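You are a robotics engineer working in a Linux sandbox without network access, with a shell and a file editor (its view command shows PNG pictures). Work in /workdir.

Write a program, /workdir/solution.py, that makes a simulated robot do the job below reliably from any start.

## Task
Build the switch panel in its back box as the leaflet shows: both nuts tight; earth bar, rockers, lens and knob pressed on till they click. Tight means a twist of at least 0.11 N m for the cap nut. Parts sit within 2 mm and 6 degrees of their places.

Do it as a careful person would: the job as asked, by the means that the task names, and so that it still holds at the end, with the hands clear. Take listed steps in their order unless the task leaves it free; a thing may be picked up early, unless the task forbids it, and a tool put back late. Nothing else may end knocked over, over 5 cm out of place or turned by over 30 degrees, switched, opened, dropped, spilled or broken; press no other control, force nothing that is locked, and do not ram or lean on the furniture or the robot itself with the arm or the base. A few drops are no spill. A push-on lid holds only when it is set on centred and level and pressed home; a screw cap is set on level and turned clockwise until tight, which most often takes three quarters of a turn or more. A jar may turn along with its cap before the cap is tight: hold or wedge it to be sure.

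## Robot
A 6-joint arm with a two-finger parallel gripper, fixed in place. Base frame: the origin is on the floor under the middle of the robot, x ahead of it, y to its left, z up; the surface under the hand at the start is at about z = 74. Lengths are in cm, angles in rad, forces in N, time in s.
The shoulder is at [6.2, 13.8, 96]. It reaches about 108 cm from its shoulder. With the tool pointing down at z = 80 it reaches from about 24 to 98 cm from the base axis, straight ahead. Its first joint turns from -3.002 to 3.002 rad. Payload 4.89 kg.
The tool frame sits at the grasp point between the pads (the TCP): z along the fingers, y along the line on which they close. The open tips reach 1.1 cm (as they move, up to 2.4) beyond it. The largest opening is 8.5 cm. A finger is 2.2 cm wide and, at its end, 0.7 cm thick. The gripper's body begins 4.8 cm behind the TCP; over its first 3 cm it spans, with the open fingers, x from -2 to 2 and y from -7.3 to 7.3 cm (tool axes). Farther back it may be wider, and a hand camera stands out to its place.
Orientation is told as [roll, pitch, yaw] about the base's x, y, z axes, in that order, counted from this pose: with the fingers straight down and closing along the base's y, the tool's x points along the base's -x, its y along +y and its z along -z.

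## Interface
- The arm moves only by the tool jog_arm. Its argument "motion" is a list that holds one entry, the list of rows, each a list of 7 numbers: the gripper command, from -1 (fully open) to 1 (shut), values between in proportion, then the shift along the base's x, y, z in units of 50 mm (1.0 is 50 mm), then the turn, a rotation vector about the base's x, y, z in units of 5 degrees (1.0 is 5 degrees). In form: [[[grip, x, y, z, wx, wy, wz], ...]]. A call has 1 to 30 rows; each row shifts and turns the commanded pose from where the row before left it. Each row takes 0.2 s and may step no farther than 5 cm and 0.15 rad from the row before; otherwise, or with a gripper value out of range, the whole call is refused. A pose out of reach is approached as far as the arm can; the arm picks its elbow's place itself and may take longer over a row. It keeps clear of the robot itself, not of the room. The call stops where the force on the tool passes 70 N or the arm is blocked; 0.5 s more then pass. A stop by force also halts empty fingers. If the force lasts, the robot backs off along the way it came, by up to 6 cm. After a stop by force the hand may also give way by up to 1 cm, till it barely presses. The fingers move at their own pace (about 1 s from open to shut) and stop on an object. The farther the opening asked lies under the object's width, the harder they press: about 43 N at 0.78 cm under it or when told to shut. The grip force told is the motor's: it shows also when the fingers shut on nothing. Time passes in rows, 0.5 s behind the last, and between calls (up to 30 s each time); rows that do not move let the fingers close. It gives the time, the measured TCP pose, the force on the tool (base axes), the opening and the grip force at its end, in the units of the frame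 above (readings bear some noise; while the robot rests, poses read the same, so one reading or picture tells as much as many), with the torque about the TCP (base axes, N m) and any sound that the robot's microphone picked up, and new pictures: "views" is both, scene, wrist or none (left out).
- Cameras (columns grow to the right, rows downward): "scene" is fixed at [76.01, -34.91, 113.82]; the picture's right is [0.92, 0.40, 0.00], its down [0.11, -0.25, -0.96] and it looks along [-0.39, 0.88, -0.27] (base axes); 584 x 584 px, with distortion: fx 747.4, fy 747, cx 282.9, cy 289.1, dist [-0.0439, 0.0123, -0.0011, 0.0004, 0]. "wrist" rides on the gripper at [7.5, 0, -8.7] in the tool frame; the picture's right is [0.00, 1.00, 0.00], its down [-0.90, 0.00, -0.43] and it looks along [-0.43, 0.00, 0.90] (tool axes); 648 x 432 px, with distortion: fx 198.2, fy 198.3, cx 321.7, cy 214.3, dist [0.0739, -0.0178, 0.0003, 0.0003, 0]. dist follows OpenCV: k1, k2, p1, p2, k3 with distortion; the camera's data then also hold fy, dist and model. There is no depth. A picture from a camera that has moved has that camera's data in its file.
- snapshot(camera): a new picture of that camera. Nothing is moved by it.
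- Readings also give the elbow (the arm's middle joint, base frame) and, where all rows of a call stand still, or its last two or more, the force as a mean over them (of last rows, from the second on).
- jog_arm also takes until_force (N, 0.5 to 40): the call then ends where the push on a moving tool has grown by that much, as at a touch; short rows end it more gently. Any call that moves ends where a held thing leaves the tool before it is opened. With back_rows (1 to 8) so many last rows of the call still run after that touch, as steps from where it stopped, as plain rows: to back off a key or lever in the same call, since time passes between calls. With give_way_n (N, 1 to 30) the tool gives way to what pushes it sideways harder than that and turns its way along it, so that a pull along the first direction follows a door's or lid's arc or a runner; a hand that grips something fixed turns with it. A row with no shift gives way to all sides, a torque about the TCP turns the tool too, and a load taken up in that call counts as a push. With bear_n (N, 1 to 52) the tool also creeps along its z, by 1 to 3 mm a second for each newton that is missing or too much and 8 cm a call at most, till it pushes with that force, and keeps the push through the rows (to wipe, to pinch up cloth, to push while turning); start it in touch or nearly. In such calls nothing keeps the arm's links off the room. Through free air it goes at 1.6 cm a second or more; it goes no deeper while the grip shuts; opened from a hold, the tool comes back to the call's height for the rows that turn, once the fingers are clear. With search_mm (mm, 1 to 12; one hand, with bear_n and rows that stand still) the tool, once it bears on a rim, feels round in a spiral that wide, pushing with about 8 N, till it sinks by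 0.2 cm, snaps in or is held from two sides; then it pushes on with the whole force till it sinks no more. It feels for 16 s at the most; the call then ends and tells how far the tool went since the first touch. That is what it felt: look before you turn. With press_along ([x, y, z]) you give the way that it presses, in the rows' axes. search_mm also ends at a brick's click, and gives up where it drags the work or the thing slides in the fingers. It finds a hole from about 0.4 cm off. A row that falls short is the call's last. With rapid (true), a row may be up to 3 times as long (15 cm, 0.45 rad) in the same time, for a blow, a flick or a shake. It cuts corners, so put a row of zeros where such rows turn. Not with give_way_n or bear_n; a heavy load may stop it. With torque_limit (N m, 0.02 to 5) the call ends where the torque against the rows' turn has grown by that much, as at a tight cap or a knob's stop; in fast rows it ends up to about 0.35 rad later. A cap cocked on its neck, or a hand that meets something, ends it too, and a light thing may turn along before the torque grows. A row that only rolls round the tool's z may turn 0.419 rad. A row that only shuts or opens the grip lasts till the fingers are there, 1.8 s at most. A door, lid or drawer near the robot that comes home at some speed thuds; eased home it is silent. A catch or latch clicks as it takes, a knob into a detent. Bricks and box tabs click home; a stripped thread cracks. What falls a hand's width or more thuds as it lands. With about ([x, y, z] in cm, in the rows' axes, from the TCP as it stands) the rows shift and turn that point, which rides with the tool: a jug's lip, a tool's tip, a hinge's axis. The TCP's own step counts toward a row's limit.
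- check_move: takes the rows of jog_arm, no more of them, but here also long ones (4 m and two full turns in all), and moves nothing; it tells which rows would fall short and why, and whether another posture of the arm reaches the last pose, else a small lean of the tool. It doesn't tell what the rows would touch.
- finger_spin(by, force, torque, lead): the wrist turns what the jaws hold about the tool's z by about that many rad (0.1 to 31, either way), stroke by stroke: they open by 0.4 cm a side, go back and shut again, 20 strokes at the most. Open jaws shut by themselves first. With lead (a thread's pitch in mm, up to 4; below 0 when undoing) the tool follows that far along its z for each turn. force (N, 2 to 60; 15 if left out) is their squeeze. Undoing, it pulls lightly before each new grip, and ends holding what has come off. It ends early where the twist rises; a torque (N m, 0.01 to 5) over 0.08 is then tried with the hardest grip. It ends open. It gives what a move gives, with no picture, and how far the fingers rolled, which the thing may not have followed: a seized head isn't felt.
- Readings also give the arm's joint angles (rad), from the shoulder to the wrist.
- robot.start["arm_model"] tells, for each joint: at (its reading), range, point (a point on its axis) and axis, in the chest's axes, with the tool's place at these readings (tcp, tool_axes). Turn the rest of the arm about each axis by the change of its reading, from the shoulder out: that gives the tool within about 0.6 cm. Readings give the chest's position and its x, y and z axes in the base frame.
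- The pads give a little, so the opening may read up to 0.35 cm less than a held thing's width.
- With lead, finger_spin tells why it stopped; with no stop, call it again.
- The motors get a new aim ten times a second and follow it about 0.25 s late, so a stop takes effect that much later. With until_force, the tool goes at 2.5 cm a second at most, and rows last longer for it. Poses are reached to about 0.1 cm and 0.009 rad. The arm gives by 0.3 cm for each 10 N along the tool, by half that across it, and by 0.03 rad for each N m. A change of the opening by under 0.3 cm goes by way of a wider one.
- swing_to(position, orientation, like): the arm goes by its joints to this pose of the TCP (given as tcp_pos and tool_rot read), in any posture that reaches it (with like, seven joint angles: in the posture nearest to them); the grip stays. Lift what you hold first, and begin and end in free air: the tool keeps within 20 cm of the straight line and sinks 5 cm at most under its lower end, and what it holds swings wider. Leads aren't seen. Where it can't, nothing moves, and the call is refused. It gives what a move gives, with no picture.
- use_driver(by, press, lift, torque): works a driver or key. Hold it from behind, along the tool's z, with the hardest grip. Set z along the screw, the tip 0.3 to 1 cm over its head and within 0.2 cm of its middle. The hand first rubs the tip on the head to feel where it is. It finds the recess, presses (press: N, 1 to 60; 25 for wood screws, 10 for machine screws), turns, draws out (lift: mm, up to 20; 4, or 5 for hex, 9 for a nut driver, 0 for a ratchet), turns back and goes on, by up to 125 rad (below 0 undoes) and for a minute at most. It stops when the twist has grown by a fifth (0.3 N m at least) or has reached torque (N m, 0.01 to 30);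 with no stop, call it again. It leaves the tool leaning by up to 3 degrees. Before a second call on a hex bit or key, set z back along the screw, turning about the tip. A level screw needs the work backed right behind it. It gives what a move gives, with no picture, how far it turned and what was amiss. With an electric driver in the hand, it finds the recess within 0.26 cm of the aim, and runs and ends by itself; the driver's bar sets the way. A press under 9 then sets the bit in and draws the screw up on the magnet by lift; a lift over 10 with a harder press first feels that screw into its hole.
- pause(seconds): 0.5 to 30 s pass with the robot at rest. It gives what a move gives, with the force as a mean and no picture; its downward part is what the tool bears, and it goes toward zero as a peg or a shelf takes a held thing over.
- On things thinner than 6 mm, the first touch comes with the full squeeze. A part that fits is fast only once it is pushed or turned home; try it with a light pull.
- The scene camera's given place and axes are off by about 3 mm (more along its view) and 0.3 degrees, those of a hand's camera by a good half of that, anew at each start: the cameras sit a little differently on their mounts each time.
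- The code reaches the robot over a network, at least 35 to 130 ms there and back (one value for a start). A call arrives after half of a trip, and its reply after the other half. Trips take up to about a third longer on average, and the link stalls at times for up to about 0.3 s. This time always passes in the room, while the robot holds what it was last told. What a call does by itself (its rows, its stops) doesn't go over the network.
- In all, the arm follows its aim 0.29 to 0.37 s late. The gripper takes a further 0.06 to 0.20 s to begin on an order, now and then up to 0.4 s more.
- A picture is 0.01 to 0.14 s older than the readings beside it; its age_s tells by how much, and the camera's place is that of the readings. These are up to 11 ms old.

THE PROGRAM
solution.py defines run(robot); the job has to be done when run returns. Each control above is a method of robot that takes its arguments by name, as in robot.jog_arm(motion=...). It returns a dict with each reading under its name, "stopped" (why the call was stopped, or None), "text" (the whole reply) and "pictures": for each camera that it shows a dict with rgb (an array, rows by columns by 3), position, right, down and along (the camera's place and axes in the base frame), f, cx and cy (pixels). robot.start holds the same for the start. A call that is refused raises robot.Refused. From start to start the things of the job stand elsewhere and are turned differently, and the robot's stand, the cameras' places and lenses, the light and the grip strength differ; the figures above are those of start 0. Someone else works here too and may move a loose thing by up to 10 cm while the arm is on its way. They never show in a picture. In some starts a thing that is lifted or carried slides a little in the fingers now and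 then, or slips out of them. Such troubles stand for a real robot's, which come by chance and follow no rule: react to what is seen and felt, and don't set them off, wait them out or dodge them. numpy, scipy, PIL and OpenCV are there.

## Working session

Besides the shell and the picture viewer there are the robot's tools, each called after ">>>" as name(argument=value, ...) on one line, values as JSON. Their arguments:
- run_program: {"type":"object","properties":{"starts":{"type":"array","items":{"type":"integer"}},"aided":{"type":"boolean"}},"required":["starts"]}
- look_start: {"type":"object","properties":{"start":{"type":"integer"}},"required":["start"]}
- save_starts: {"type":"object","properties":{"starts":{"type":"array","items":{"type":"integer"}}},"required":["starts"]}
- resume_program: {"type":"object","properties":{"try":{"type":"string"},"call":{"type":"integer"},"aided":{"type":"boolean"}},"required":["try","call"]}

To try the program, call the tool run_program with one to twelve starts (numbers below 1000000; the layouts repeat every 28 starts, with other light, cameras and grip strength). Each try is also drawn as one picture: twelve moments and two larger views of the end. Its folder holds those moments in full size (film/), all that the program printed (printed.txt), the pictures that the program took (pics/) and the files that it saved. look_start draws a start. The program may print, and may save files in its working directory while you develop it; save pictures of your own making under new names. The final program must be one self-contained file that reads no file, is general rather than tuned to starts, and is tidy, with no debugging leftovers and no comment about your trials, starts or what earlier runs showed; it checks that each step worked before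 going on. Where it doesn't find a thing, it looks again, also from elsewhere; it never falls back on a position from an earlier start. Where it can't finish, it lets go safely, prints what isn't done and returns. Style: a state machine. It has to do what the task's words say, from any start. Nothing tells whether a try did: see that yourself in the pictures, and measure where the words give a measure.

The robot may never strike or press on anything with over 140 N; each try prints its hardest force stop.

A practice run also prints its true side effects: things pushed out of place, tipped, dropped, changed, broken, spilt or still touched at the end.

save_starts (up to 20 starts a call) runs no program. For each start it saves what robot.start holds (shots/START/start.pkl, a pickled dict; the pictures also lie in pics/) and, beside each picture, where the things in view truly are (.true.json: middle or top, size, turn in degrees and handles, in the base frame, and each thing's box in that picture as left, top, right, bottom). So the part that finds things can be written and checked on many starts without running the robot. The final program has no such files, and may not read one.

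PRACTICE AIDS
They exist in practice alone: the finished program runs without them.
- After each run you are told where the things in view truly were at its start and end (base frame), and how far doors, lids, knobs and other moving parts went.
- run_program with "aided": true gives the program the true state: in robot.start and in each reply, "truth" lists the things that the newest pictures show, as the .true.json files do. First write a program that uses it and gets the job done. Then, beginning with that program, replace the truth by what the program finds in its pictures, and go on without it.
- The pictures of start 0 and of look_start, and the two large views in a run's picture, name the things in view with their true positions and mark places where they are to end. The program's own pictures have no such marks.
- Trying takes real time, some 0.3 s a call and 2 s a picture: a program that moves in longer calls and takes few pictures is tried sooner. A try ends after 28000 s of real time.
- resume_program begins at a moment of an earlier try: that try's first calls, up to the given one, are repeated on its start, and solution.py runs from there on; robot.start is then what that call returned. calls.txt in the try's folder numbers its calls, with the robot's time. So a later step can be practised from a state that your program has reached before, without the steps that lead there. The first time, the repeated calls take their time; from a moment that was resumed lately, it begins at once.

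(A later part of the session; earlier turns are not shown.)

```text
truly, at the start (base frame, cm): module grid middle [35.2, 52.1, 74.4], turned -45.0 degrees; lamp module middle [59.1, 49.7, 76.1], turned 61.0 degrees; switch module middle [34.5, 91.2, 75.7], turned -35.0 degrees; switch module middle [28.2, 66.2, 75.7], turned -135.0 degrees; switch module middle [15.2, 78.4, 75.7], turned -29.0 degrees; dimmer module middle [16.4, 70.5, 76.2], turned -75.0 degrees; outlet module middle [28.6, 78.3, 75.7], turned 167.0 degrees; cover plate middle [44.2, 74.8, 74.4], turned -46.0 degrees; earth bar middle [62.2, 55.9, 74.7], turned -69.0 degrees; cap nut middle [31.9, 46.8, 74.8], turned -72.0 degrees; cap nut middle [28.7, 50.3, 74.8], turned -4.0 degrees; rocker middle [55.9, 27.3, 74.7], turned -131.0 degrees; rocker middle [52.4, 43.7, 74.7], turned 151.0 degrees; rocker middle [48.4, 34.9, 74.7], turned -15.0 degrees; lamp lens middle [43.7, 39.7, 74.6], turned -103.0 degrees; dimmer knob middle [62.6, 45.3, 74.7], turned 165.0 degrees
truly, at the end (base frame, cm): module grid middle [42.8, 61.1, 78.4], turned -45.0 degrees; lamp module middle [38.2, 65.7, 78.8], turned 135.0 degrees; switch module middle [43.7, 60.2, 78.4], turned -45.0 degrees; switch module middle [41.9, 62.1, 78.4], turned -45.0 degrees; switch module middle [40.1, 63.9, 78.4], turned -45.0 degrees; dimmer module middle [45.5, 58.4, 78.9], turned -45.0 degrees; outlet module middle [47.4, 56.5, 78.4], turned 135.0 degrees; cover plate middle [44.2, 74.8, 74.4], turned -46.0 degrees; cap nut middle [31.9, 46.8, 74.8], turned -72.0 degrees; cap nut middle [28.7, 50.3, 74.8], turned -4.0 degrees; rocker middle [55.9, 27.3, 74.7], turned -131.0 degrees; rocker middle [52.4, 43.7, 74.7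], turned 151.0 degrees; rocker middle [48.4, 34.9, 74.7], turned -15.0 degrees; lamp lens middle [43.7, 39.7, 74.6], turned -103.0 degrees; dimmer knob middle [62.6, 45.3, 74.7], turned 165.0 degrees; back box middle [42.8, 61.2, 77.4], turned -45.0 degrees
ed: lamp, cover, cap nut, cap nut, rocker, rocker, rocker, knob, lens.
                                                                                                                                                                                                                                                                                                                                                                                                                                                                                                                                                                                                                                                                                                                                                                                                                                                                                                                                                                                                                                                                                                                                                                                                                                                                                                                                                                                                                                                                                                                                                                                                                                                                                                                                                                                                                                                                                                                                                                                                                                                                                                                                                      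                                                                                                                                                                                                                                                                                                                                          
calls 400 real 1780 cpu 300

start 133: the program ran to its end; ended at 1570 s after 605 calls; force stops 0; side effects: none; picture: runs/023_start133/film.png
truly, at the start (base frame, cm): module grid middle [37.9, 55.6, 74.4], turned 139.0 degrees; lamp module middle [42.0, 87.4, 76.1], turned 20.0 degrees; switch module middle [31.7, 86.5, 75.7], turned -32.0 degrees; switch module middle [22.5, 72.3, 75.7], turned -112.0 degrees; switch module middle [28.1, 75.7, 75.7], turned -65.0 degrees; dimmer module middle [35.9, 69.2, 76.2], turned 132.0 degrees; outlet module middle [28.1, 66.7, 75.7], turned 165.0 degrees; cover plate middle [56.6, 76.3, 74.4], turned -48.0 degrees; earth bar middle [78.1, 57.8, 74.7], turned -131.0 degrees; cap nut middle [56.4, 50.8, 74.8], turned 31.0 degrees; cap nut middle [62.8, 51.0, 74.8], turned 127.0 degrees; rocker middle [64.6, 40.0, 74.7], turned 137.0 degrees; rocker middle [60.5, 45.5, 74.7], turned 19.0 degrees; rocker middle [51.4, 45.4, 74.7], turned -80.0 degrees; lamp lens middle [67.2, 44.5, 74.6], turned -175.0 degrees; dimmer knob middle [66.1, 58.0, 74.7], turned -151.0 degrees
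truly, at the end (base frame, cm): module grid middle [49.9, 68.2, 78.4], turned -45.0 degrees; lamp module middle [45.4, 72.8, 78.8], turned 135.0 degrees; switch module middle [49.0, 69.1, 78.4], turned -45.0 degrees; switch module middle [50.8, 67.3, 78.4], turned -45.0 degrees; switch module middle [47.1, 70.9, 78.4], turned -45.0 degrees; dimmer module middle [52.7, 65.4, 78.9], turned 135.0 degrees; outlet module middle [54.5, 63.7, 78.4], turned 135.0 degrees; cover plate middle [49.9, 68.2, 79.2], turned -45.0 degrees; cap nut middle [43.1, 75.0, 80.4], turned 117.0 degrees; cap nut middle [56.7, 61.4, 80.4], turned 35.0 degrees; rocker middle [47.1, 70.9, 80.4], turned -45.0 degrees; rocker middle [50.8, 67.3, 80.4], turned 135.0 degrees; rocker middle [49.0, 69.1, 80.4], turned 135.0 degrees; lamp lens middle [45.4, 72.8, 80.8], turned -70.0 degrees; dimmer knob middle [52.7, 65.4, 80.9], turned -58.0 degrees; back box middle [49.9, 68.2, 77.4], turned -45.0 degrees
 [602] choose -> WITHDRAW
  [605] withdraw -> DONE
The panel is built.
                                                                                                                                                                                                                                                                                                                                                                                                                                                                                                                                                                                                                                                                                                                                                                                                                                                                                                                                                                                                                                                                                                                                                                                                                                                                                                                                                                                         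                                                                                                                                                                                                                                                                                                                                                                                                                                                                                                                                                                                                                                                                                                                                                                                                                                                                                                                                                                                                                                                                                                       
calls 605 real 2313 cpu 165
```

```bash
cd /workdir && ls && cat build.sh && ls tmp | head -80 && cat tmp/d2.sh tmp/short.sh && wc -l src/*
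```

```text
ba.py
build.sh
dev.py
final.py
geo.py
hook.py
pics
runs
shapes.py
shots
sol.py
solution.py
src
src_v12
src_v19
src_v20
start0
tmp
tools_mont.py
x1.py
xlib.py
#!/bin/bash
cd /workdir; cat src/[a-z]_*.py > sol.py; cat sol.py hook.py > solution.py
python3 - <<'PY'
import re
s=open('sol.py').read()
s=s.replace("    def note(self, word):\n        pass\n\n","")
s=re.sub(r"^ *self\.note\(.*\n","",s,flags=re.M)
open('final.py','w').write(s)
PY
B.pkl
P.pkl
P1.pkl
b1.py
b2.py
b3.py
col.py
crop.py
cv.py
d2.sh
dropper.py
dropper2.py
dropper3.py
dropper4.py
drops.py
e21.py
e22.py
e23.py
e24.py
e25.py
e26.py
ed.py
exp1.py
l1.py
lay.py
leaf.py
lf.py
lump_020_start87.pkl
lump_020_start89.pkl
lump_020_start90.pkl
lump_020_start91.pkl
lump_020_start92.pkl
lump_020_start93.pkl
lump_020_start94.pkl
lump_020_start95.pkl
lump_020_start96.pkl
lump_020_start97.pkl
lumpdata.py
m.png
m41.png
m55.png
mos.py
nut2.py
nutdata.py
nuts.pkl
o1
o2
p1.py
p2.py
p3.py
p4.py
p5.py
p6.py
p7.py
p8.py
pfit.py
rec.pkl
rec.py
rec2.py
rec3.py
rests17.pkl
s1.py
s2.out
s2.py
s3.py
short.sh
show.py
sl.py
sl2.pkl
sl2.py
sl3.py
sl4.py
sol_s2.py
st.py
sv.py
t1.py
t10.py
t11.py
t12.py
t13.py
#!/bin/bash
# usage: d2.sh RUN FROMPATTERN COUNT
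grep -v "^ *$" runs/$1/printed.txt | grep -v "held \|over left\|touch left\|pressed left\|seat \|^box\|slipped out\|-> SEARCH\|search -> CHOOSE\|snap\|shut on nothing\|spun\|probe\|torque asked" | sed -n "/$2/,\$p" | head -$3 | cut -c1-${W:-125}
#!/bin/bash
# unusual lines only
for r in "$@"; do echo "== $r"; grep -v "^ *$" runs/$r/printed.txt | grep -E "DROP|LOST|examined|RIGHT|->|no room|refused|blocked|Not fitted|crowded|Trace|Error|searched|left the tool" | grep -v -E "WITHDRAW|DONE|locate -> SURVEY" | cut -c1-${W:-140}; done
  186 src/a_head.py
  264 src/b_parts.py
  144 src/c_view.py
  374 src/d_find.py
  237 src/e_plan.py
   93 src/f_arm.py
  533 src/g_job.py
 1831 total
```

```bash
cd /workdir && cat src/g_job.py
```

```text
# ---------------------------------------------------------------- the job

class State(Enum):
    LOCATE = auto()
    SURVEY = auto()
    CHOOSE = auto()
    APPROACH = auto()
    SEARCH = auto()
    EXAMINE = auto()
    GRASP = auto()
    PARK = auto()
    CARRY = auto()
    INSERT = auto()
    TIGHTEN = auto()
    RELEASE = auto()
    WITHDRAW = auto()
    GIVE_UP = auto()
    DONE = auto()


GOOD_SCORE = 0.3        # of an upright part's top face
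FAIR_SCORE = 0.17       # of a close-up
# How often a state may come round within one step of the leaflet.
PATIENCE = {State.SURVEY: 4, State.CHOOSE: 36, State.SEARCH: 10, State.GRASP: 16, State.PARK: 12, State.TIGHTEN: 4}


class Job:
    def __init__(self, robot):
        self.robot, self.arm = robot, Arm(robot)
        self.steps = [(kind, slot) for kind in LEAFLET for slot in kind.slots]
        self.box = self.bench = None
        self.loose, self.fitted = [], []
        self.part = self.hold = self.opening = None
        self.shunned = []       # parts that the one in work is moved away from
        self.held = None        # the part's pose in the tool frame
        self.barred = []
        self.misses = 0         # looks and grasps that failed in a row
        self.calibrated = False
        self.tries = Counter()

    def run(self):
        state = State.LOCATE
        while state is not State.DONE:
            self.tries[state] += 1
            if self.tries[state] > PATIENCE.get(state, np.inf):
                state = State.GIVE_UP
            try:
                state = getattr(self, state.name.lower())()
            except self.robot.Refused as refusal:
                print(f'A move was refused: {refusal}')
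                state = State.DONE if state is State.GIVE_UP else State.GIVE_UP
        left = ', '.join(kind.name for kind, _ in self.steps)
        print(f'Not fitted: {left}.' if left else 'The panel is built.')

    # ------------------------------------------------------------ helpers

    def around(self):
        """Everything known, except the part in work."""
        return [thing for thing in [self.box] + self.fitted + self.loose if thing is not self.part]

    def over_box(self, x, y, z, yaw=0.0, tilt=0.0):
        """A tool pose in the box's frame; with no yaw the camera is on the robot's side."""
        return tool_pose(apply(self.box.pose, (x, y, z)), heading(self.box.pose) + np.pi / 2 + yaw, tilt)

    def place(self, height):
        """The pose of the part in work at its place, with its underside at a height."""
        return self.box.pose @ flat(self.steps[0][1], 0, height)

    def travel(self, goal, opening=None):
        """Goes to a pose over everything on the way, with the fingers no wider than need be."""
        arm = self.arm
        opening = arm.opening if opening is None else opening
        arm.opening = min(arm.opening, opening)
        if self.held is None:
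            points, gap = hand_points(round(arm.opening, 1)), 2.0
        else:
            part = apply(self.held, skin(self.part.kind.shape.bounds(), 0.6))
            points, gap = np.vstack([hand_points(self.hold.width), part]), 1.0
        hub = apply(self.box.pose, (0, -12, 12))
        floor = max([0.0] + [thing.top for thing in self.loose if thing is not self.part or self.held is None])
        path = self.bench.route(arm.aim, goal, points, self.around(), gap, floor, hub)
        arrived = path is not None and arm.follow(path, rest=1) and arm.move(goal, 0.5, until_force=8)
        if arrived and opening > arm.opening:
            arm.grip(opening)
        return arrived

    def look(self):
        return self.bench.mark(self.arm.look())

    def look_from(self, x, y, z, yaw=0.0, tilt=0.0):
        """A picture from a pose over the bench, or from as near to it as there is room and reach."""
        heights, hand = self.bench.heights(self.around(), 1.0), hand_points(SHUT, OPEN / 2, OPEN)
        for share in np.linspace(1, 0, 25):
            pose = self.over_box(x * share, y * share - 12 * (1 - share), z, yaw, tilt)
            lift = max(0.0, self.bench.overlap(heights, with_wrist(pose, hand)) + 1.0)
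            if lift < 6 and reachable(raised(pose, lift), 1.5):
                self.travel(raised(pose, lift), OPEN)
                break
        return self.look()

    def look_around(self, height, back, offset=0.0):
        """Pictures of the part in work from four sides."""
        spot = inverse(self.box.pose) @ self.part.pose
        x, y = spot[:2, 3]
        yaws = sorted(heading(spot) + offset + np.arange(4) * np.pi / 2,
                      key=lambda yaw: posture(self.over_box(x, y, height, yaw))[2])
        return [self.look_from(x + back * np.sin(yaw), y - back * np.cos(yaw), height, yaw) for yaw in yaws]

    def holding(self):
        return self.arm.width > 0.4

    def as_gripped(self):
        return -0.4 < self.arm.width - self.hold.width < 0.25

    def shut(self):
        """Shuts the fingers; tells whether they have met the part."""
        if self.hold.slack:
            self.arm.grip(self.hold.least)
            if self.arm.width < self.hold.least + 0.2:
                return False
        self.arm.grip(SHUT)
        if self.hold.slack:
            self.hold.width = round(self.arm.width, 1)
        return self.holding() and self.as_gripped()

    def sight(self, view, reach):
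        """The part in work as a picture shows it, where it was or, if upright, within reach of there; else None."""
        kind, pose, others = self.part.kind, self.part.pose, self.around()
        if self.part.astray:
            return self.part
        if kind.lean:
            closeup = Closeup(kind, pose, [view], others)
            seen = closeup.fit(kind, pose) if closeup.views else self.part
            return seen if seen.score > FAIR_SCORE / 2 else None
        found = [refit(kind, start, [view], others) for start in [pose] + match_outline(kind, pose, [view], others)]
        if max(thing.score for thing in found) < 0.55:
            found += find(kind, [view], self.bench.chart(pose, reach, reach, 0.15), others, 3)
        there, support = fit_edges(kind.shape, pose, [view], kind.freedom, others=others)
        found.append(Thing(kind, there, min(support, 0.7) - 0.28))      # its edges alone, where the colours fail
        best = max(found, key=lambda thing: thing.score - 0.01 * apart(thing.pose, pose))
        return best if best.score > GOOD_SCORE else None

    def strays(self, kind, views, chart):
        """Parts of a kind on the free bench, however they lie, best first."""
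        known = self.around()
        found = [Closeup(kind, spot, best_views(views, Thing(kind, spot)), known, 2.5).recognise()
                 for spot, _ in top_guesses(kind, views, chart, known, 4)]
        found = [thing for thing in found if thing and thing.score > FAIR_SCORE * 0.7]
        return sorted(found, key=lambda thing: -thing.score)

    def stayed(self, seen):
        """Takes over the part's pose as seen; tells whether that is where it was thought to be."""
        before, yaw = self.part.pose, turned(self.part, seen)
        self.part.pose = frame(seen.pose[:3, 3], turn(UP * yaw) @ before[:3, :3])
        if apart(before, seen.pose) > 1.5 and seen.kind.rests:
            self.part.sure = False
        return apart(before, seen.pose) < 0.45 and abs(yaw) < 0.1

    # ------------------------------------------------------------ states

    def locate(self):
        """Finds the box with the fixed camera, or by turning the hand camera round the base."""
        arm = self.arm
        scene = View(self.robot.snapshot(camera='scene')['pictures']['scene'])
        guesses = [facing_robot(pose) for pose, _ in box_guesses(scene, flat(55, 0, TABLE), 55, 100)[:1]]
        for guess in guesses + [flat(70 * np.cos(a), 70 * np.sin(a), TABLE, a - np.pi / 2) for a in (0, 0.7, -0.7)]:
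            self.box = Thing(BOX, guess)
            lookout = next((pose for pose in (self.over_box(0, -back, 30) for back in range(8, 60, 2))
                            if reachable(pose, 2)), arm.pose)
            arm.move(lookout, 3.5)
            view = arm.look()
            for pose, _ in box_guesses(view, guess, 36, 30):
                pose, support = fit_edges(BOX.shape, facing_robot(pose), [view], reaches=(0.8, 0.5, 0.3, 0.2, 0.1))
                if support > 0.55:
                    self.box.pose = pose
                    self.bench = Bench(pose, [view], [self.box], self.barred)
                    self.overview, arm.tint = view, view.tint
                    return State.SURVEY
        print('The back box was not found.')
        return State.GIVE_UP

    def survey(self):
        """Looks over the whole bench and lists the loose parts. The first time, it also measures the box."""
        shift = 5 * (self.tries[State.SURVEY] - 1)
        self.part = None
        views = [self.look_from(x, y, 22, tilt=tilt) for x, y, tilt in (
            (-26, -20, 0), (shift, -20, 0), (26 + shift, -20, 0), (26, 4, 0.25), (-shift, 4, 0.25), (-26, 4, 0.25))]
        if not self.calibrated:
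            close = [self.look_from(x, y, 9.5, yaw, tilt) for x, y, yaw, tilt in (
                (-3, 0, np.pi / 2, 0), (0, 3, 0, 0), (0, 0, 0, 0.5), (3, 0, -np.pi / 2, 0))]
            self.box.pose, support = fit_edges(BOX.shape, self.box.pose, views + close + [self.overview],
                                               reaches=(0.45, 0.4, 0.3, 0.2, 0.12) + (0.06,) * 4, calibrate=True)
            if support < 0.6:
                return State.SURVEY
            self.arm.mount, self.calibrated = inverse(views[0].given) @ views[0].pose, True
        bench = Bench(self.box.pose, views, [self.box], self.barred)
        views = [bench.mark(view) for view in views]
        chart = bench.chart(self.box.pose @ flat(np.mean(bench.ends), bench.front + 24), np.ptp(bench.ends) / 2, 28)
        earlier, self.loose = self.loose, []
        for group, kind in product([views] + [[view] for view in views], PLAINEST_FIRST):
            if self.missing(kind):
                found = find(kind, group, chart, self.around(), self.missing(kind) + 3)
                self.loose += [thing for thing in found[:self.missing(kind)] if thing.score > GOOD_SCORE]
        for thing in self.loose if earlier else ():
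            thing.sure = not thing.kind.rests or any(
                old.sure and old.kind is thing.kind and apart(old.pose, thing.pose) < 0.6 for old in earlier)
        for kind in PLAINEST_FIRST:
            for _ in range(self.missing(kind) if kind.rests else 0):
                self.loose += [replace(thing, sure=False) for thing in self.strays(kind, views, chart)[:1]]
        self.bench = Bench(self.box.pose, views, self.around(), self.barred)
        return State.CHOOSE

    def missing(self, kind):
        return sum(wanted is kind for wanted, _ in self.steps) - sum(thing.kind.upright is kind for thing in self.loose)

    def choose(self):
        """Picks the part for the next step and a hold on it."""
        if not self.steps:
            return State.WITHDRAW
        kind = self.steps[0][0]
        parts = sorted((thing for thing in self.loose if thing.kind.upright is kind),
                       key=lambda thing: (thing is not self.part, -thing.score))
        parts = [thing for thing in parts if thing.astray] or parts
        if not parts:
            return State.SURVEY
        self.part = next((thing for thing in parts if not thing.sure), None)
        if self.part:
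            return State.EXAMINE
        for self.part, self.shunned, choice in self.options(parts):
            if choice:
                self.hold, self.opening = choice
                return State.APPROACH if self.part.sure else State.EXAMINE
        print(f'There is no room to take the {kind.name}.')
        self.barred.clear()
        return State.SURVEY

    def options(self, parts):
        """Holds to fit one of the parts, else to move one, else to move a neighbour that is in its way."""
        def without(*things):
            return [thing for thing in [self.box] + self.fitted + self.loose if thing not in things]

        for part in parts:
            margins = (0.2, 0.0) if part.astray else (1.0, 0.5, 0.2)
            yield part, [], choose_hold(self.bench, part, without(part), useful_holds(part.kind), margins)
        for part in parts:
            yield part, [], choose_moving_hold(self.bench, part, without(part))
        for part in parts:
            near = sorted((thing for thing in self.loose if thing is not part),
                          key=lambda thing: apart(thing.pose, part.pose))
            for count, other in enumerate(near[:4], 1):
                if choose_moving_hold(self.bench, part, without(part, *near[:count])):
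                    yield other, [part], choose_moving_hold(self.bench, other, without(other))

    def approach(self):
        """Goes over the part and looks whether it is still there."""
        hover = raised(self.hold.tool(self.part.pose), hover_height(self.part.kind, self.hold))
        if not self.travel(hover, self.opening):
            self.barred.append(hover)
            self.arm.rise(2)
            return State.CHOOSE
        view = self.look()
        seen = self.sight(view, 12)
        if seen is None:
            self.misses += 1
            return State.GRASP if self.misses % 3 == 2 else State.SEARCH
        if not self.stayed(seen):
            return State.CHOOSE
        return State.SURVEY if not self.tries[State.SURVEY] and self.crowded(view) > 0.2 else State.GRASP

    def crowded(self, view):
        """The share of the bench under the fingers that something unknown covers."""
        pads = [block(1.1, 0.7, 0, 0, y=side * (self.opening / 2 + 0.7)) for side in (-1, 1)]
        points = apply(self.hold.tool(self.part.pose), skin(pads, 0.2) + UP * tip_length(self.opening))
        points[:, 2] = TABLE
        pixels = view.project(points)[None]
        unknown = (1 - view.colour('bench')) * (1 - view.covered_by(self.around() + [self.part], 0.3))
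        return np.mean(sample(unknown, pixels)[0] * view.shows(points) * (self.bench.room(points) > 1))

    def search(self):
        """Looks from higher up for a part that is not where it was: in its place, on other things or on the bench.

        Every second time it looks from other sides, and takes the part as a lump even where it seems to rest plainly.
        """
        part, again = self.part, self.tries[State.SEARCH] % 2 == 0
        kind, views = part.kind.upright, self.look_around(14, 4, np.pi / 4 * again)
        found = lump(kind, views, part.pose, self.around(), self.bench) if part.handled else None
        self.note('lump %s' % (found and '%s at %s yaw %.0f' % (np.round(found.kind.face, 1), apply(self.bench.back, found.pose[:3, 3]).round(1), np.degrees(heading(found.pose) - heading(self.box.pose)))))
        if found and kind.rests and not again and apart(found.pose, self.place(0)) < 0.5:
            found = Thing(kind, self.place(kind.unpressed))
        if not (found and (again or not kind.rests or found.pose[2, 3] > TABLE + 0.5)):
            part.kind = kind
            seen = self.strays(kind, views, self.bench.chart(part.pose, 22, 22, 0.15)) if kind.rests else (
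                self.sight(view, 22) for view in views)
            found = next(filter(None, seen), found)
        if found is None:
            part.sure = False
            return State.SEARCH if part.handled and not again else State.SURVEY
        part.kind, part.pose, part.sure = found.kind, found.pose, found.astray or not kind.rests
        return State.CHOOSE

    def examine(self):
        """Looks closely how a part lies."""
        part = self.part
        views = self.look_around(part.kind.height + 3.5, 2)
        seen = Closeup(part.kind, part.pose, views, self.around(), 2.0).recognise(part)
        self.note('examined %s' % (seen and '%.0f %.2f moved %.1f' % (np.degrees(seen.kind.lean), seen.score, apart(seen.pose, part.pose))))
        if seen is None or seen.score < FAIR_SCORE * (0.8 if self.tries[State.SEARCH] > 2 else 1):
            return State.SEARCH
        part.kind, part.pose, part.score, part.sure = seen.kind, seen.pose, seen.score, True
        return State.CHOOSE

    def grasp(self):
        """Goes down around the part, looks once more and shuts the fingers."""
        arm, tool = self.arm, self.hold.tool(self.part.pose)
        height = hover_height(self.part.kind, self.hold)
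        arm.settle(raised(tool, height))
        touched, self.part.handled = arm.feel(tool, 4, 0.25), True
        if touched and self.hold.slack and arm.pose[2, 3] < tool[2, 3] + self.hold.slack / 2:
            touched = not arm.rise(0.2)
        if not touched:
            arm.follow([], rest=2)
            seen = self.sight(self.look(), 3)
            if self.stayed(seen) if seen else self.misses or self.part.kind.lean:
                if self.shut():
                    self.held = centred(inverse(arm.pose) @ self.part.pose, self.part.kind, self.hold)
                    self.misses = 0
                    self.note('gripped')
                    if self.hold.use is Use.RIGHT:
                        self.part.kind, self.held = righted(self.held, self.part.kind, self.hold)
                    self.part.sure = not (self.hold.slack or self.hold.use is Use.RIGHT)
                    return State.CARRY if self.hold.use is Use.FIT else State.PARK
                arm.grip(self.opening)
        arm.move(raised(tool, height), 1.0)
        self.misses += 1
        self.part.sure = not self.part.kind.rests
        if self.misses % 3 == 0 or self.part.astray:
            self.barred.append(tool)
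        if self.part.astray:
            return State.SEARCH
        return State.SURVEY if touched and self.misses == 2 else State.CHOOSE

    def park(self):
        """Sets the held part down where it can be taken up well."""
        arm = self.arm
        self.part.pose = arm.pose @ self.held
        place = parking_place(self.bench, self.part, arm.pose, self.hold.width, self.around(), self.shunned)
        if place is None:
            return State.GIVE_UP
        tool = place @ inverse(self.held)
        arrived = self.travel(raised(tool, 1.6))
        if not self.holding():
            return self.lost()
        if not arrived:
            self.barred.append(tool)
            return State.PARK
        arm.feel(raised(tool, -0.6 - self.hold.slack), 3, 0.12)
        self.part.pose = place
        sure = self.part.sure and self.as_gripped()
        self.let_go(1.2)
        arm.rise(hover_height(self.part.kind, self.hold))
        if self.part.kind.vague:
            self.part.kind = self.part.kind.upright
        self.part.sure = sure or not self.part.kind.rests
        return State.CHOOSE

    def let_go(self, play):
        self.arm.ease()
        self.arm.grip(max(self.hold.width, self.arm.width) + play)
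        self.held = None

    def lost(self):
        print(f'The {self.part.kind.name} slipped out of the fingers.')
        self.part.kind, self.part.pose = self.part.kind.upright, flat(*self.arm.pose[:2, 3], TABLE)
        self.held = None
        self.arm.grip(self.opening)
        return State.SEARCH

    def fitting_tool(self, height):
        """The tool pose that brings the held part over its place."""
        tools = [self.place(height) @ flat(0, 0, 0, yaw - self.hold.yaw) @ inverse(self.held) for yaw in (0, np.pi)]
        return min(tools, key=lambda tool: abs(posture(tool)[2]))

    def carry(self):
        """Brings the part over its place and looks whether it has slid in the fingers."""
        arm, kind = self.arm, self.part.kind
        arrived = self.travel(self.fitting_tool(max(kind.entry, 4.2) + 1.0))
        if not self.holding():
            return self.lost()
        if arrived and self.as_gripped() and (self.tries[State.CARRY] > 3 or not self.slid(arm.look())):
            return State.INSERT
        self.part.sure = not kind.rests
        return State.PARK

    def slid(self, view):
        """Whether the part lies plainly otherwise in the fingers than it did."""
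        grip = view.tool @ self.held @ flat(0, 0, 0, self.hold.yaw)
        fits = [fit_edges(self.part.kind.shape, grip @ flat(x, 0), [view], (0,), (0.2, 0.12, 0.06, 0.06))
                for x in (0, -0.35, 0.35, -0.7, 0.7)]
        pose, support = max(fits, key=lambda fit: fit[1] - 0.25 * (apart(fit[0], grip) > 0.3))
        self.note('held %.2f %.2f' % ((inverse(grip) @ pose)[0, 3], support))
        return apart(pose, grip) > 0.3 or support < 0.3

    def height_left(self):
        return (self.arm.pose @ self.held)[2, 3] - self.place(self.part.kind.seat)[2, 3]

    def sagged(self):
        """Whether a part that seems to stop short is in fact home, having slid down in the fingers."""
        shape, pose, short = self.part.kind.shape, self.arm.pose @ self.held, self.height_left()
        views = [self.arm.look()]
        held, home = (fit_edges(shape, raised(pose, -drop), views, (0, 1), (0.1, 0.06, 0.06), self.around())[1]
                      for drop in (0, short))
        self.note('sagged %.2f %.2f' % (held, home))
        return short < 0.8 and home > max(held, 0.45)

    def insert(self):
        """Lowers the part into its place and presses it home."""
        arm, kind = self.arm, self.part.kind
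        arm.settle(self.fitting_tool(max(kind.entry, 4.2) + 1.0))
        self.note('over')
        arm.clicks = 0
        if not arm.feel(self.fitting_tool(kind.entry + 0.3), 3, 0.3):
            arm.feel(self.fitting_tool(kind.seat - 0.4), 3, 0.12)
        self.note('touch')
        allowed = 0.6 if kind is NUT else 0.15
        if kind is not NUT:
            arm.press(10 if kind.clicks else 6)
            self.note('pressed')
        if self.height_left() > allowed and not arm.clicks:
            arm.press(12, search_mm=3)
            self.note('searched')
        if kind.clicks and not arm.clicks and self.height_left() < 0.5:
            arm.press(18)
        if not self.holding():
            return self.lost()
        if self.as_gripped() and apart(arm.pose @ self.held, self.place(0)) < 0.55:
            if kind is NUT and self.height_left() < 0.72:
                return State.TIGHTEN
            if self.height_left() < (0.7 if arm.clicks else 0.08 if kind.clicks else allowed):
                return State.RELEASE
            if kind is not NUT and not kind.clicks and self.sagged():
                return State.RELEASE
        arm.move(self.fitting_tool(max(kind.entry, 4.2) + 1.0), 0.5)
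        self.part.sure = not kind.rests
        return State.PARK

    def note(self, word):
        pass

    def tighten(self):
        """Runs the nut down with the finger tips just over the modules, then feels how high it stands."""
        arm = self.arm
        arm.ease()
        for _ in range(9):
            twist = arm.spin(13, 0.15, 0.8)
            self.note('spun %.2f %s' % (twist, re.findall('fingers rolled: (\\S+)', arm.reply['text'])))
            if twist >= 0.13 or not self.holding():
                break
            if arm.width < NUT.width + 0.4:
                arm.grip(NUT.width + 0.8)
            arm.settle(self.over_stud(NUT.seat + 0.85, NUT.width))
        arm.grip(NUT.width + 1.0)
        arm.move(self.over_stud(NUT.seat + NUT.height + 1.2, SHUT), 1.0)
        arm.grip(SHUT)
        home = self.over_stud(NUT.seat + NUT.height, SHUT)
        touched = arm.feel(raised(home, -0.4), 3, 0.12)
        over = arm.pose[2, 3] - home[2, 3]
        self.note('probe %.2f' % over)
        arm.rise(1.0)
        if touched and twist >= 0.13 and abs(over) < 0.15:
            return State.RELEASE
        arm.grip(NUT.width + 1.0)
        if not touched or over < -0.2:
            return self.lost()
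        arm.feel(self.over_stud(NUT.seat + 0.85, NUT.width), 4, 0.25)
        return State.TIGHTEN

    def over_stud(self, tips, width):
        """The upright tool pose, turned as the hand is now, with the finger tips at a height over the stud."""
        return tool_pose(self.place(tips + tip_length(width))[:3, 3], heading(self.arm.aim))

    def release(self):
        """Lets go, and looks whether the part sits in its place."""
        arm, kind = self.arm, self.part.kind
        self.let_go(0.6 if kind is BAR else 1.0)
        arm.rise(5.5 if kind is BAR else 3.0)
        self.part.pose = self.place(kind.seat)
        if not (self.seated(arm.look()) or self.seated(self.look_from(self.steps[0][1], 3, 13))):
            return self.lost()
        self.loose.remove(self.part)
        self.fitted.append(self.part)
        self.steps.pop(0)
        self.tries.clear()
        self.barred.clear()
        return State.CHOOSE

    def seated(self, view):
        pose, support = fit_edges(self.part.kind.shape, self.part.pose, [view], (0, 1), (0.15, 0.1, 0.06, 0.06),
                                  self.around())
        self.note('seat %s %.2f' % ((inverse(self.part.pose) @ pose)[:2, 3].round(2), support))
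        return support > 0.35 and apart(pose, self.part.pose) < 0.3

    def withdraw(self):
        self.part = None
        self.travel(self.over_box(0, -8, 18), OPEN)
        return State.DONE

    def give_up(self):
        """Sets down what is held and lifts the hand clear."""
        arm = self.arm
        if self.held is not None:
            arm.feel(raised(arm.aim, TABLE - arm.aim[2, 3]), 3, 0.25)
            self.let_go(1.0)
        arm.rise(6.0)
        return State.DONE


def centred(held, kind, hold):
    """The pose in the tool frame that a part takes as the fingers shut on it."""
    if not kind.round:
        across = held[:3, :3] @ (-np.sin(hold.yaw), np.cos(hold.yaw), 0)
        held = frame(held[:3, 3], turn(np.cross(across, (0, 1, 0))) @ held[:3, :3])
    return frame((0, -apply(held, (hold.x, hold.y, 0))[1], 0)) @ held


def righted(held, kind, hold):
    """The kind that a lying part becomes as a hold turns it, and that one's pose in the tool frame."""
    side = flat(0, 0, 0, hold.yaw + np.pi * (hold.tilt > 0))
    return kind.righted, held @ side @ kind.shape.pose @ inverse(kind.righted.shape.pose)


def run(robot):
    Job(robot).run()
```

```bash
cd /workdir && cat src/f_arm.py src/e_plan.py
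```

```text
# ---------------------------------------------------------------- the arm

SHUT = 0.0


def capped(vector, limit):
    return vector * min(1.0, limit / (np.linalg.norm(vector) + 1e-12))


class Arm:
    """The arm's rows shift its commanded pose, which is followed here as the aim."""

    def __init__(self, robot):
        self.robot = robot
        self.mount, self.tint = np.eye(4), None
        self.clicks = 0
        self._take(robot.start)
        self.aim, self.opening = self.pose, OPEN

    def _take(self, reply):
        self.reply = reply
        self.pose = frame(reply['tcp_pos'], Rotation.from_euler('xyz', reply['tool_rot']).as_matrix() @ HAND_DOWN)
        self.width = reply['width']
        self.clicks += any(line.startswith('heard') and ('snap' in line or 'click' in line)
                           for line in reply['text'].splitlines())

    def _check_aim(self):
        """At rest the commanded pose lies within the arm's resolution of the measured one."""
        shift, twist = self.aim[:3, 3] - self.pose[:3, 3], turn_between(self.pose, self.aim)
        self.aim = frame(self.pose[:3, 3] + np.r_[capped(shift[:2], 0.07), capped(shift[2:], 0.07)],
                         turn(capped(twist, 0.007)) @ self.pose[:3, :3])

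    def follow(self, poses, rest=3, **options):
        """Goes through the poses and rests; tells whether it got there without a stop."""
        grip = 1 - 2 * self.opening / OPEN
        poses = poses + (poses[-1:] or [self.aim]) * rest
        for first in range(0, len(poses), 30):
            ends = poses[first:first + 30]
            rows = [[grip, *(end[:3, 3] - start[:3, 3]) / 5, *np.degrees(turn_between(start, end)) / 5]
                    for start, end in zip([self.aim] + ends, ends)]
            self._take(self.robot.jog_arm(motion=[np.array(rows).tolist()], **options))
            self.aim = self.pose if self.reply['stopped'] else ends[-1]
            if self.reply['stopped']:
                return False
        if rest:
            self._check_aim()
        return True

    def move(self, goal, stride=2.5, **options):
        return self.follow(way(self.aim, goal, stride), **options)

    def rise(self, height):
        return self.move(raised(self.aim, height), 1.0)

    def grip(self, opening):
        self.opening = min(opening, OPEN)
        self.follow([], rest=4)

    def settle(self, goal):
        """Takes out what is left of the way to a pose; tells whether nothing stopped it."""
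        for _ in range(3):
            if np.linalg.norm(goal[:3, 3] - self.aim[:3, 3]) + 4 * np.linalg.norm(turn_between(self.aim, goal)) < 0.02:
                break
            if not self.move(goal, 0.6):
                return False
        return True

    def feel(self, goal, force, stride):
        """Goes slowly to a pose; tells whether it touched something on the way."""
        return not self.move(goal, stride, rest=0, until_force=force)

    def press(self, force, **options):
        self.follow([], rest=8, bear_n=force, press_along=[0, 0, -1], **options)

    def ease(self):
        """Takes the push off the tool."""
        push = self.reply['ft_force'][2]
        if push > 2:
            self.rise(0.03 * (push - 1))

    def spin(self, angle, torque, lead):
        """Turns what the fingers hold; returns the twist that ended it, or 0."""
        self._take(self.robot.finger_spin(by=angle, force=25, torque=torque, lead=lead))
        self.aim, self.opening = self.pose, min(self.width, OPEN)
        reason = self.reply['stopped'] or ''
        slipped = re.search(r'at about (\S+) N m', reason)
        return torque if 'torque asked for' in reason else float(slipped.group(1)) if slipped else 0.0

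    def look(self):
        picture = self.robot.snapshot(camera='wrist')['pictures']['wrist']
        return View(picture, self.pose, self.width, self.mount, self.tint)

# ---------------------------------------------------------------- room to move

WALL = 99.0


class Bench:
    """The bench around the box: where its top is, and how high other things stand on and by it."""
    HALF = np.array([64.0, 44.0])
    COARSE, FINE = 0.4, 0.1

    def __init__(self, box, views, things, barred):
        self.back = inverse(box)
        self.barred = barred        # tool poses that the arm did not get to
        chart = Chart(box, *self.HALF, self.COARSE)
        top = np.max([chart.colour([view], ('bench',), 0.0, things)[0] for view in views], 0) > 0.5
        under = self._stamp(np.zeros(top.shape, np.float32), self.COARSE, things, 0.9, whole=True) > 0
        top = cv2.morphologyEx((top | under).astype(np.uint8), cv2.MORPH_OPEN, np.ones((3, 3), np.uint8))
        top = cv2.morphologyEx(top, cv2.MORPH_CLOSE, np.ones((3, 3), np.uint8))
        labels = cv2.connectedComponents(top, connectivity=4)[1]
        self.top = labels == np.bincount(labels[top > 0]).argmax()
        whole = cv2.morphologyEx(self.top.astype(np.uint8), cv2.MORPH_CLOSE, np.ones((25, 25)))
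        self.whole = cv2.blur(whole.astype(np.float32), (5, 5))     # with what stands on it, fading at its edges
        self.inside = cv2.distanceTransform(self.top.astype(np.uint8), cv2.DIST_L2, 3) * self.COARSE

        # What breaks the top is a low thing, unless it joins what stands at the back: then it is the
        # foot of a board that leans back, such as the leaflet. Where there is no top at all is a wall.
        behind_edge = np.logical_or.accumulate(self.top)
        labels = cv2.connectedComponents((behind_edge & ~self.top).astype(np.uint8))[1]
        board = np.logical_or.accumulate(np.isin(labels, labels[-1]) & (labels > 0))
        heights = np.where(board, 1.9 * self.COARSE * board.cumsum(0), 3.0 * (labels > 0)).astype(np.float32)
        heights = cv2.dilate(cv2.morphologyEx(heights, cv2.MORPH_CLOSE, np.ones((1, 15))), np.ones((1, 3)))
        heights[np.flatnonzero(self.top.sum(1) * self.COARSE > 6)[-1] - 1:] = WALL
        wall = self.top.sum(0) * self.COARSE < 10
        self.front = chart.y[np.median(self.top.argmax(0)[~wall]).astype(int), 0]
        self.ends = chart.x[0, ~wall][[0, -1]]
        heights[:, np.convolve(wall, np.ones(7), 'same') > 0] = WALL
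        # Things may stand out from a wall in front of the bench, where no picture shows it.
        heights[(chart.y < self.front - 5) & (np.convolve(wall, np.ones(41), 'same') > 0)] = WALL
        self.fixed = cv2.resize(heights, None, fx=4, fy=4, interpolation=cv2.INTER_NEAREST)

    def _cells(self, points, cell):
        return (apply(self.back, points)[..., :2] + self.HALF) / cell

    def _stamp(self, heights, cell, things, margin, whole=False):
        slabs = []
        for thing in things:
            for low, high in [thing.kind.shape.extent()] if whole else thing.kind.shape.bounds():
                points = apply(thing.pose, corners(low - margin, high + margin))
                slabs.append((points[:, 2].max() - margin - TABLE, points))
        for height, points in slabs:
            cells = cv2.convexHull(self._cells(points, cell).round().astype(np.int32))[:, 0]
            (left, top), (right, bottom) = cells.min(0).clip(0), cells.max(0) + 1
            window = heights[top:bottom, left:right]
            if window.size:
                np.maximum(window, cv2.fillConvexPoly(np.zeros_like(window), cells - (left, top), height), out=window)
        return heights

    def heights(self, things, margin):
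        """The map of heights with these things on it, each grown sideways by the margin."""
        return self._stamp(self.fixed.copy(), self.FINE, things, margin)

    def _read(self, image, points, cell):
        cells = self._cells(points, cell).round().astype(int).clip(0, np.array(image.shape[::-1]) - 1)
        return image[cells[..., 1], cells[..., 0]]

    def overlap(self, heights, points):
        """By how much points would have to rise to clear the map."""
        return (self._read(heights, points, self.FINE) + TABLE - points[:, 2]).max()

    def above(self, things, points):
        """Which of the points lie over the free top, and higher than these things."""
        heights = self._read(self.heights(things, 0.1), points, self.FINE)
        return (self.room(points) > 0.5) & (points[..., 2] > TABLE + heights)

    def room(self, points):
        """How far each point is from the nearest edge of the free top."""
        return self._read(self.inside, points, self.COARSE)

    def chart(self, *extent):
        """A chart for seeking things on the bench alone."""
        chart = Chart(*extent)
        chart.allowed = self._read(self.whole, chart.points(0), self.COARSE) > 0.1
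        return chart

    def mark(self, view):
        ground = view.ground()
        view.floor = np.uint8(apply(self.back, ground)[..., 1] < self.front + 0.3)
        view.beyond = np.uint8(self._read(self.whole, ground, self.COARSE) < 0.7)
        return view

    def allows(self, tool, rise, spare):
        """Whether the arm can take a tool pose, and rise from it."""
        return (reachable(tool, spare) and reachable(raised(tool, rise), spare) and not
                any(apart(tool, bar) < 4 and np.linalg.norm(turn_between(tool, bar)) < 0.4 for bar in self.barred))

    def route(self, start, goal, points, things, gap, floor, hub):
        """Tool poses that rise and pass over everything by the gap, until they are over the goal; or None."""
        heights = self.heights(things, 1.2)
        heights = np.where(heights < WALL, heights, cv2.erode(heights, np.ones((11, 11))))
        if apart(start, goal) > 2:      # a loose part may have been moved into the way
            heights = np.maximum(heights, floor)
        keep, take = start[:3, :3], goal[:3, :3]
        detours = [frame(goal[:3, 3], keep)], [frame(start[:3, 3], take)], [frame(hub, keep), frame(hub, take)]
        for stops in ([], *detours):
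            path = [start]
            for stop in stops + [goal]:
                path += way(path[-1], stop)
            lifts = np.array([max(0.0, self.overlap(heights, with_wrist(pose, points)) + gap) for pose in path])
            order = np.arange(len(path))
            lifts = (lifts - 1.2 * (abs(order - order[:, None]) - 1).clip(0)).max(1)
            path = [raised(pose, lift) for pose, lift in zip(path, lifts)]
            if lifts.max() < 16 and all(reachable(pose, -0.4) for pose in path):
                return way(start, path[0], 1.0) + path[:1] + path
        return None


class Use(Enum):
    FIT = auto()
    MOVE = auto()
    RIGHT = auto()


@dataclass
class Hold:
    """A way to hold a part: a point on it, the turn of the fingers from its y, their height and their tilt."""
    use: Use
    width: float
    tips: float
    x: float = 0.0
    y: float = 0.0
    yaw: float = 0.0
    tilt: float = 0.0
    slack: float = 0.0      # by how much the part may turn out to be narrower

    @property
    def least(self):
        return round(max(0.0, self.width - self.slack), 1)

    def tool(self, part):
        pose = tool_pose((self.x, self.y, self.tips + 1.1 * abs(np.sin(self.tilt))), self.yaw, self.tilt)
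        pose[:3, 3] += pose[:3, 2] * (np.array([0.4, 0.4, 0.0]) - tip_length(self.width))
        return part @ pose


def useful_holds(kind):
    """Holds from which an upright part can be fitted, or a lying one turned toward upright."""
    yaws = np.arange(24) * np.pi / 12 if kind.round else (0.0, np.pi)
    if kind.vague:
        return []
    if not kind.lean:
        return [Hold(Use.FIT, kind.width, kind.tips, yaw=yaw) for yaw in yaws]
    swing, tips = kind.lean - kind.righted.lean, max(0.15, kind.height / 2 - 1.1)
    return [Hold(Use.RIGHT, kind.width, tips, yaw=side + flip, tilt=share * swing)
            for side in (yaws if kind.period == np.pi else (0.0,)) for flip, share in ((0, -0.55), (np.pi, 0.45))]


def moving_holds(kind, tilt):
    """Holds that are good enough to move a part to a better place."""
    slack = 1.6 if kind.vague else 0.9 if kind.lean else 0.0
    if kind.round:
        spots = [(kind.width, 0.2, aside * np.cos(yaw), aside * np.sin(yaw), yaw)
                 for yaw in np.arange(12) * np.pi / 12 for aside in (0, -0.5, 0.5)]
    elif kind.upright in (GRID, COVER):
        end = 2.84 if kind.upright is COVER else 3.08       # from the opening to the plate's end
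        spots = [(kind.width, x, 0, 0) for x in (0, -3, 3, -6, 6)]
        spots += [(end, side * (kind.face[0] - end / 2), 0, np.pi / 2) for side in (-1, 1)]
        if kind.upright is COVER:
            spots += [(0.9, x, y, 0) for x in (0, -4, 4) for y in (-2.44, 2.44)]
        levels, slack = ((0.15, 0.3), 0.6) if kind.vague else ((0.15,), 0.0)
        spots = [(width, tips, *rest) for tips in levels for width, *rest in spots if abs(tilt) < 0.3]
    else:
        half_x, half_y, height = kind.face
        if kind.vague:
            levels, yaws = np.unique((kind.tips + np.arange(-1.4, 0.3, 0.4)).clip(0.15)), (0, -0.25, 0.25)
        else:
            levels, yaws = [2.15 if height > 3 and not kind.lean else 0.2], (0,)
        spots = [spot for tips, yaw, share in product(levels, yaws, (0, -0.6, 0.6)) for spot in (
            (kind.width, tips, share * half_x, 0, yaw), (2 * half_x, tips, 0, share * half_y, yaw + np.pi / 2))]
    return [Hold(Use.MOVE, round(width, 1), tips, x, y, yaw + flip, tilt, slack)
            for width, tips, x, y, yaw in spots for flip in (0, np.pi) if width < OPEN - 0.2]


def hover_height(kind, hold):
    return max(2.5, kind.face[2] + 2.2 - hold.tips)


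def choose_hold(bench, part, others, holds, margins, spare=0.0):
    """The hold with the most room around it and the opening to go down with, or None."""
    def cost(hold, tool):
        askew = 0.0 if part.kind.round else abs(wrap(hold.yaw, np.pi / 2))
        return abs(posture(tool)[2]) + 4 * np.hypot(hold.x, hold.y) + 12 * askew + 8 * hold.tips * part.kind.vague

    tools = [(hold, hold.tool(part.pose)) for hold in holds]
    tools = sorted(((hold, tool) for hold, tool in tools if bench.allows(tool, hover_height(part.kind, hold), spare)),
                   key=lambda pair: cost(*pair))
    for margin in margins if tools else ():
        heights = bench.heights(others, margin)
        for play in (1.6, 0.8):
            for hold, tool in tools:
                opening = round(min(hold.width + play, OPEN), 1)
                if bench.overlap(heights, with_wrist(tool, hand_points(hold.least, hold.width, opening))) < -0.05:
                    return hold, opening
    return None


def choose_moving_hold(bench, part, others):
    for margins, tilt in product(((1.0, 0.5), (0.2,)), (0.0, 0.26, 0.52, 0.78)):
        holds = moving_holds(part.kind, tilt) + (moving_holds(part.kind, -tilt) if tilt else [])
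        choice = choose_hold(bench, part, others, holds, margins, spare=0.5)
        if choice:
            return choice
    return None


def parking_place(bench, part, tool, width, others, shunned):
    """The nearest free pose on the bench for the held part from which it can be taken up again to some use."""
    grip = inverse(part.pose) @ tool
    outline = skin(part.kind.shape.bounds(), 0.6)
    later = part.kind.upright if part.kind.vague else part.kind
    hand, holds = hand_points(width, round(width + 1.2, 1)), useful_holds(later)
    grip = raised(grip, max(0.0, -apply(grip, hand)[:, 2].min()) + 0.3)     # the fingers may touch down first
    level = flat(*part.pose[:2, 3], TABLE, heading(tool) - heading(grip))
    steps = sorted(product(np.arange(-44, 45, 2.0), repeat=2), key=lambda step: np.hypot(*step))
    for space, edge, useful in ((2.5, 7.0, True), (1.0, 4.0, True), (0.8, 0.0, False)):
        heights = bench.heights(others, space + part.kind.vague)
        for step, yaw in product(steps, np.array([0, 1, -1, 2, -2, 3, -3, 4]) * np.pi / 4):
            place = flat(*step) @ level @ flat(0, 0, 0, yaw)
            if (apply(bench.back, place[:3, 3])[1] > bench.front + edge
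                    and bench.room(apply(place, outline)).min() > space + 1
                    and bench.overlap(heights, apply(place, outline)) < 0.05
                    and all(apart(place, thing.pose) > 7 + thing.kind.face[0] + part.kind.face[0] for thing in shunned)
                    and bench.allows(place @ grip, 5, 3)
                    and bench.overlap(heights, with_wrist(place @ grip, hand)) < 0
                    and (not useful or choose_hold(bench, Thing(later, place), others, holds, (1.0,), 3))):
                return place
    return None
```

```bash
cd /workdir && ls runs | tail -14; W=150 tmp/d2.sh 023_start123 DROP 90
```

```text
022_start120
022_start121
023_start122
023_start123
023_start124
023_start125
023_start126
023_start127
023_start128
023_start129
023_start130
023_start131
023_start132
023_start133
DROP cap nut d 0.0
   LOST at [-9.7  0.1  8.1] from [16.7 -4.5  0. ]
   lump None | true tilt 0 at [-9.5  0.1  6.9] d 0.1
   lump [0.6 0.4 1.6] at [-10.   -0.1   6.6] yaw 90 | true tilt 0 at [-9.5  0.1  6.9] d 0.1
[289] t630 cap nut @[-10.   -0.1] MOVE w1.3 tilt 0.00 2.9
  [303] park -> PARK
  [305] park -> PARK
  [307] park -> PARK
  [309] park -> PARK
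  [311] park -> PARK
  [313] park -> PARK
  [315] park -> PARK
  [317] park -> PARK
  [319] park -> PARK
   [324]  F[-0.5, 1.0, -0.3] w2.69 ['heard: thud']
   examined 0 0.00 moved 2.1 | true tilt 0 at [-18.2  -4.8   6.5] d 7.1
   lump [0.4 0.4 1.4] at [-18.2  -6.4   9.6] yaw 153 | true tilt 0 at [-18.2  -4.8   6.5] d 7.1
[351] t767 cap nut @[-18.2  -6.4] MOVE w0.8 tilt 0.00 2.4
   crowded 1.00
  [354] approach -> SURVEY
  [373] survey -> CHOOSE
[373] t814 cap nut @[28.8  7.2] fit 3.1
   LOST at [-9.6 -0.1  7.3] from [28.8  7.1  0. ]
   lump None | true tilt 0 at [-9.5  0.1  1.2] d 0.2
  [410] search -> SURVEY
  [428] survey -> CHOOSE
   examined 90 0.00 moved 1.9 | true tilt 0 at [-9.5  0.1  1.2] d 35.1
   lump None | true tilt 0 at [-9.5  0.1  1.2] d 35.1
   examined 180 0.06 moved 0.8 | true tilt 0 at [-9.5  0.1  1.2] d 35.3
   lump None | true tilt 0 at [-9.5  0.1  1.2] d 35.3
  [472] search -> SURVEY
  [490] survey -> CHOOSE
  [490] choose -> SURVEY
  [508] survey -> CHOOSE
   examined 90 0.13 moved 0.5 | true tilt 0 at [-9.5  0.1  1.2] d 20.4
   lump None | true tilt 0 at [-9.5  0.1  1.2] d 20.4
  [533] search -> SURVEY
  [534] give_up -> DONE
Not fitted: cap nut, cap nut, rocker, rocker, rocker, knob, lens.
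calls 534 real 2065 cpu 236
```

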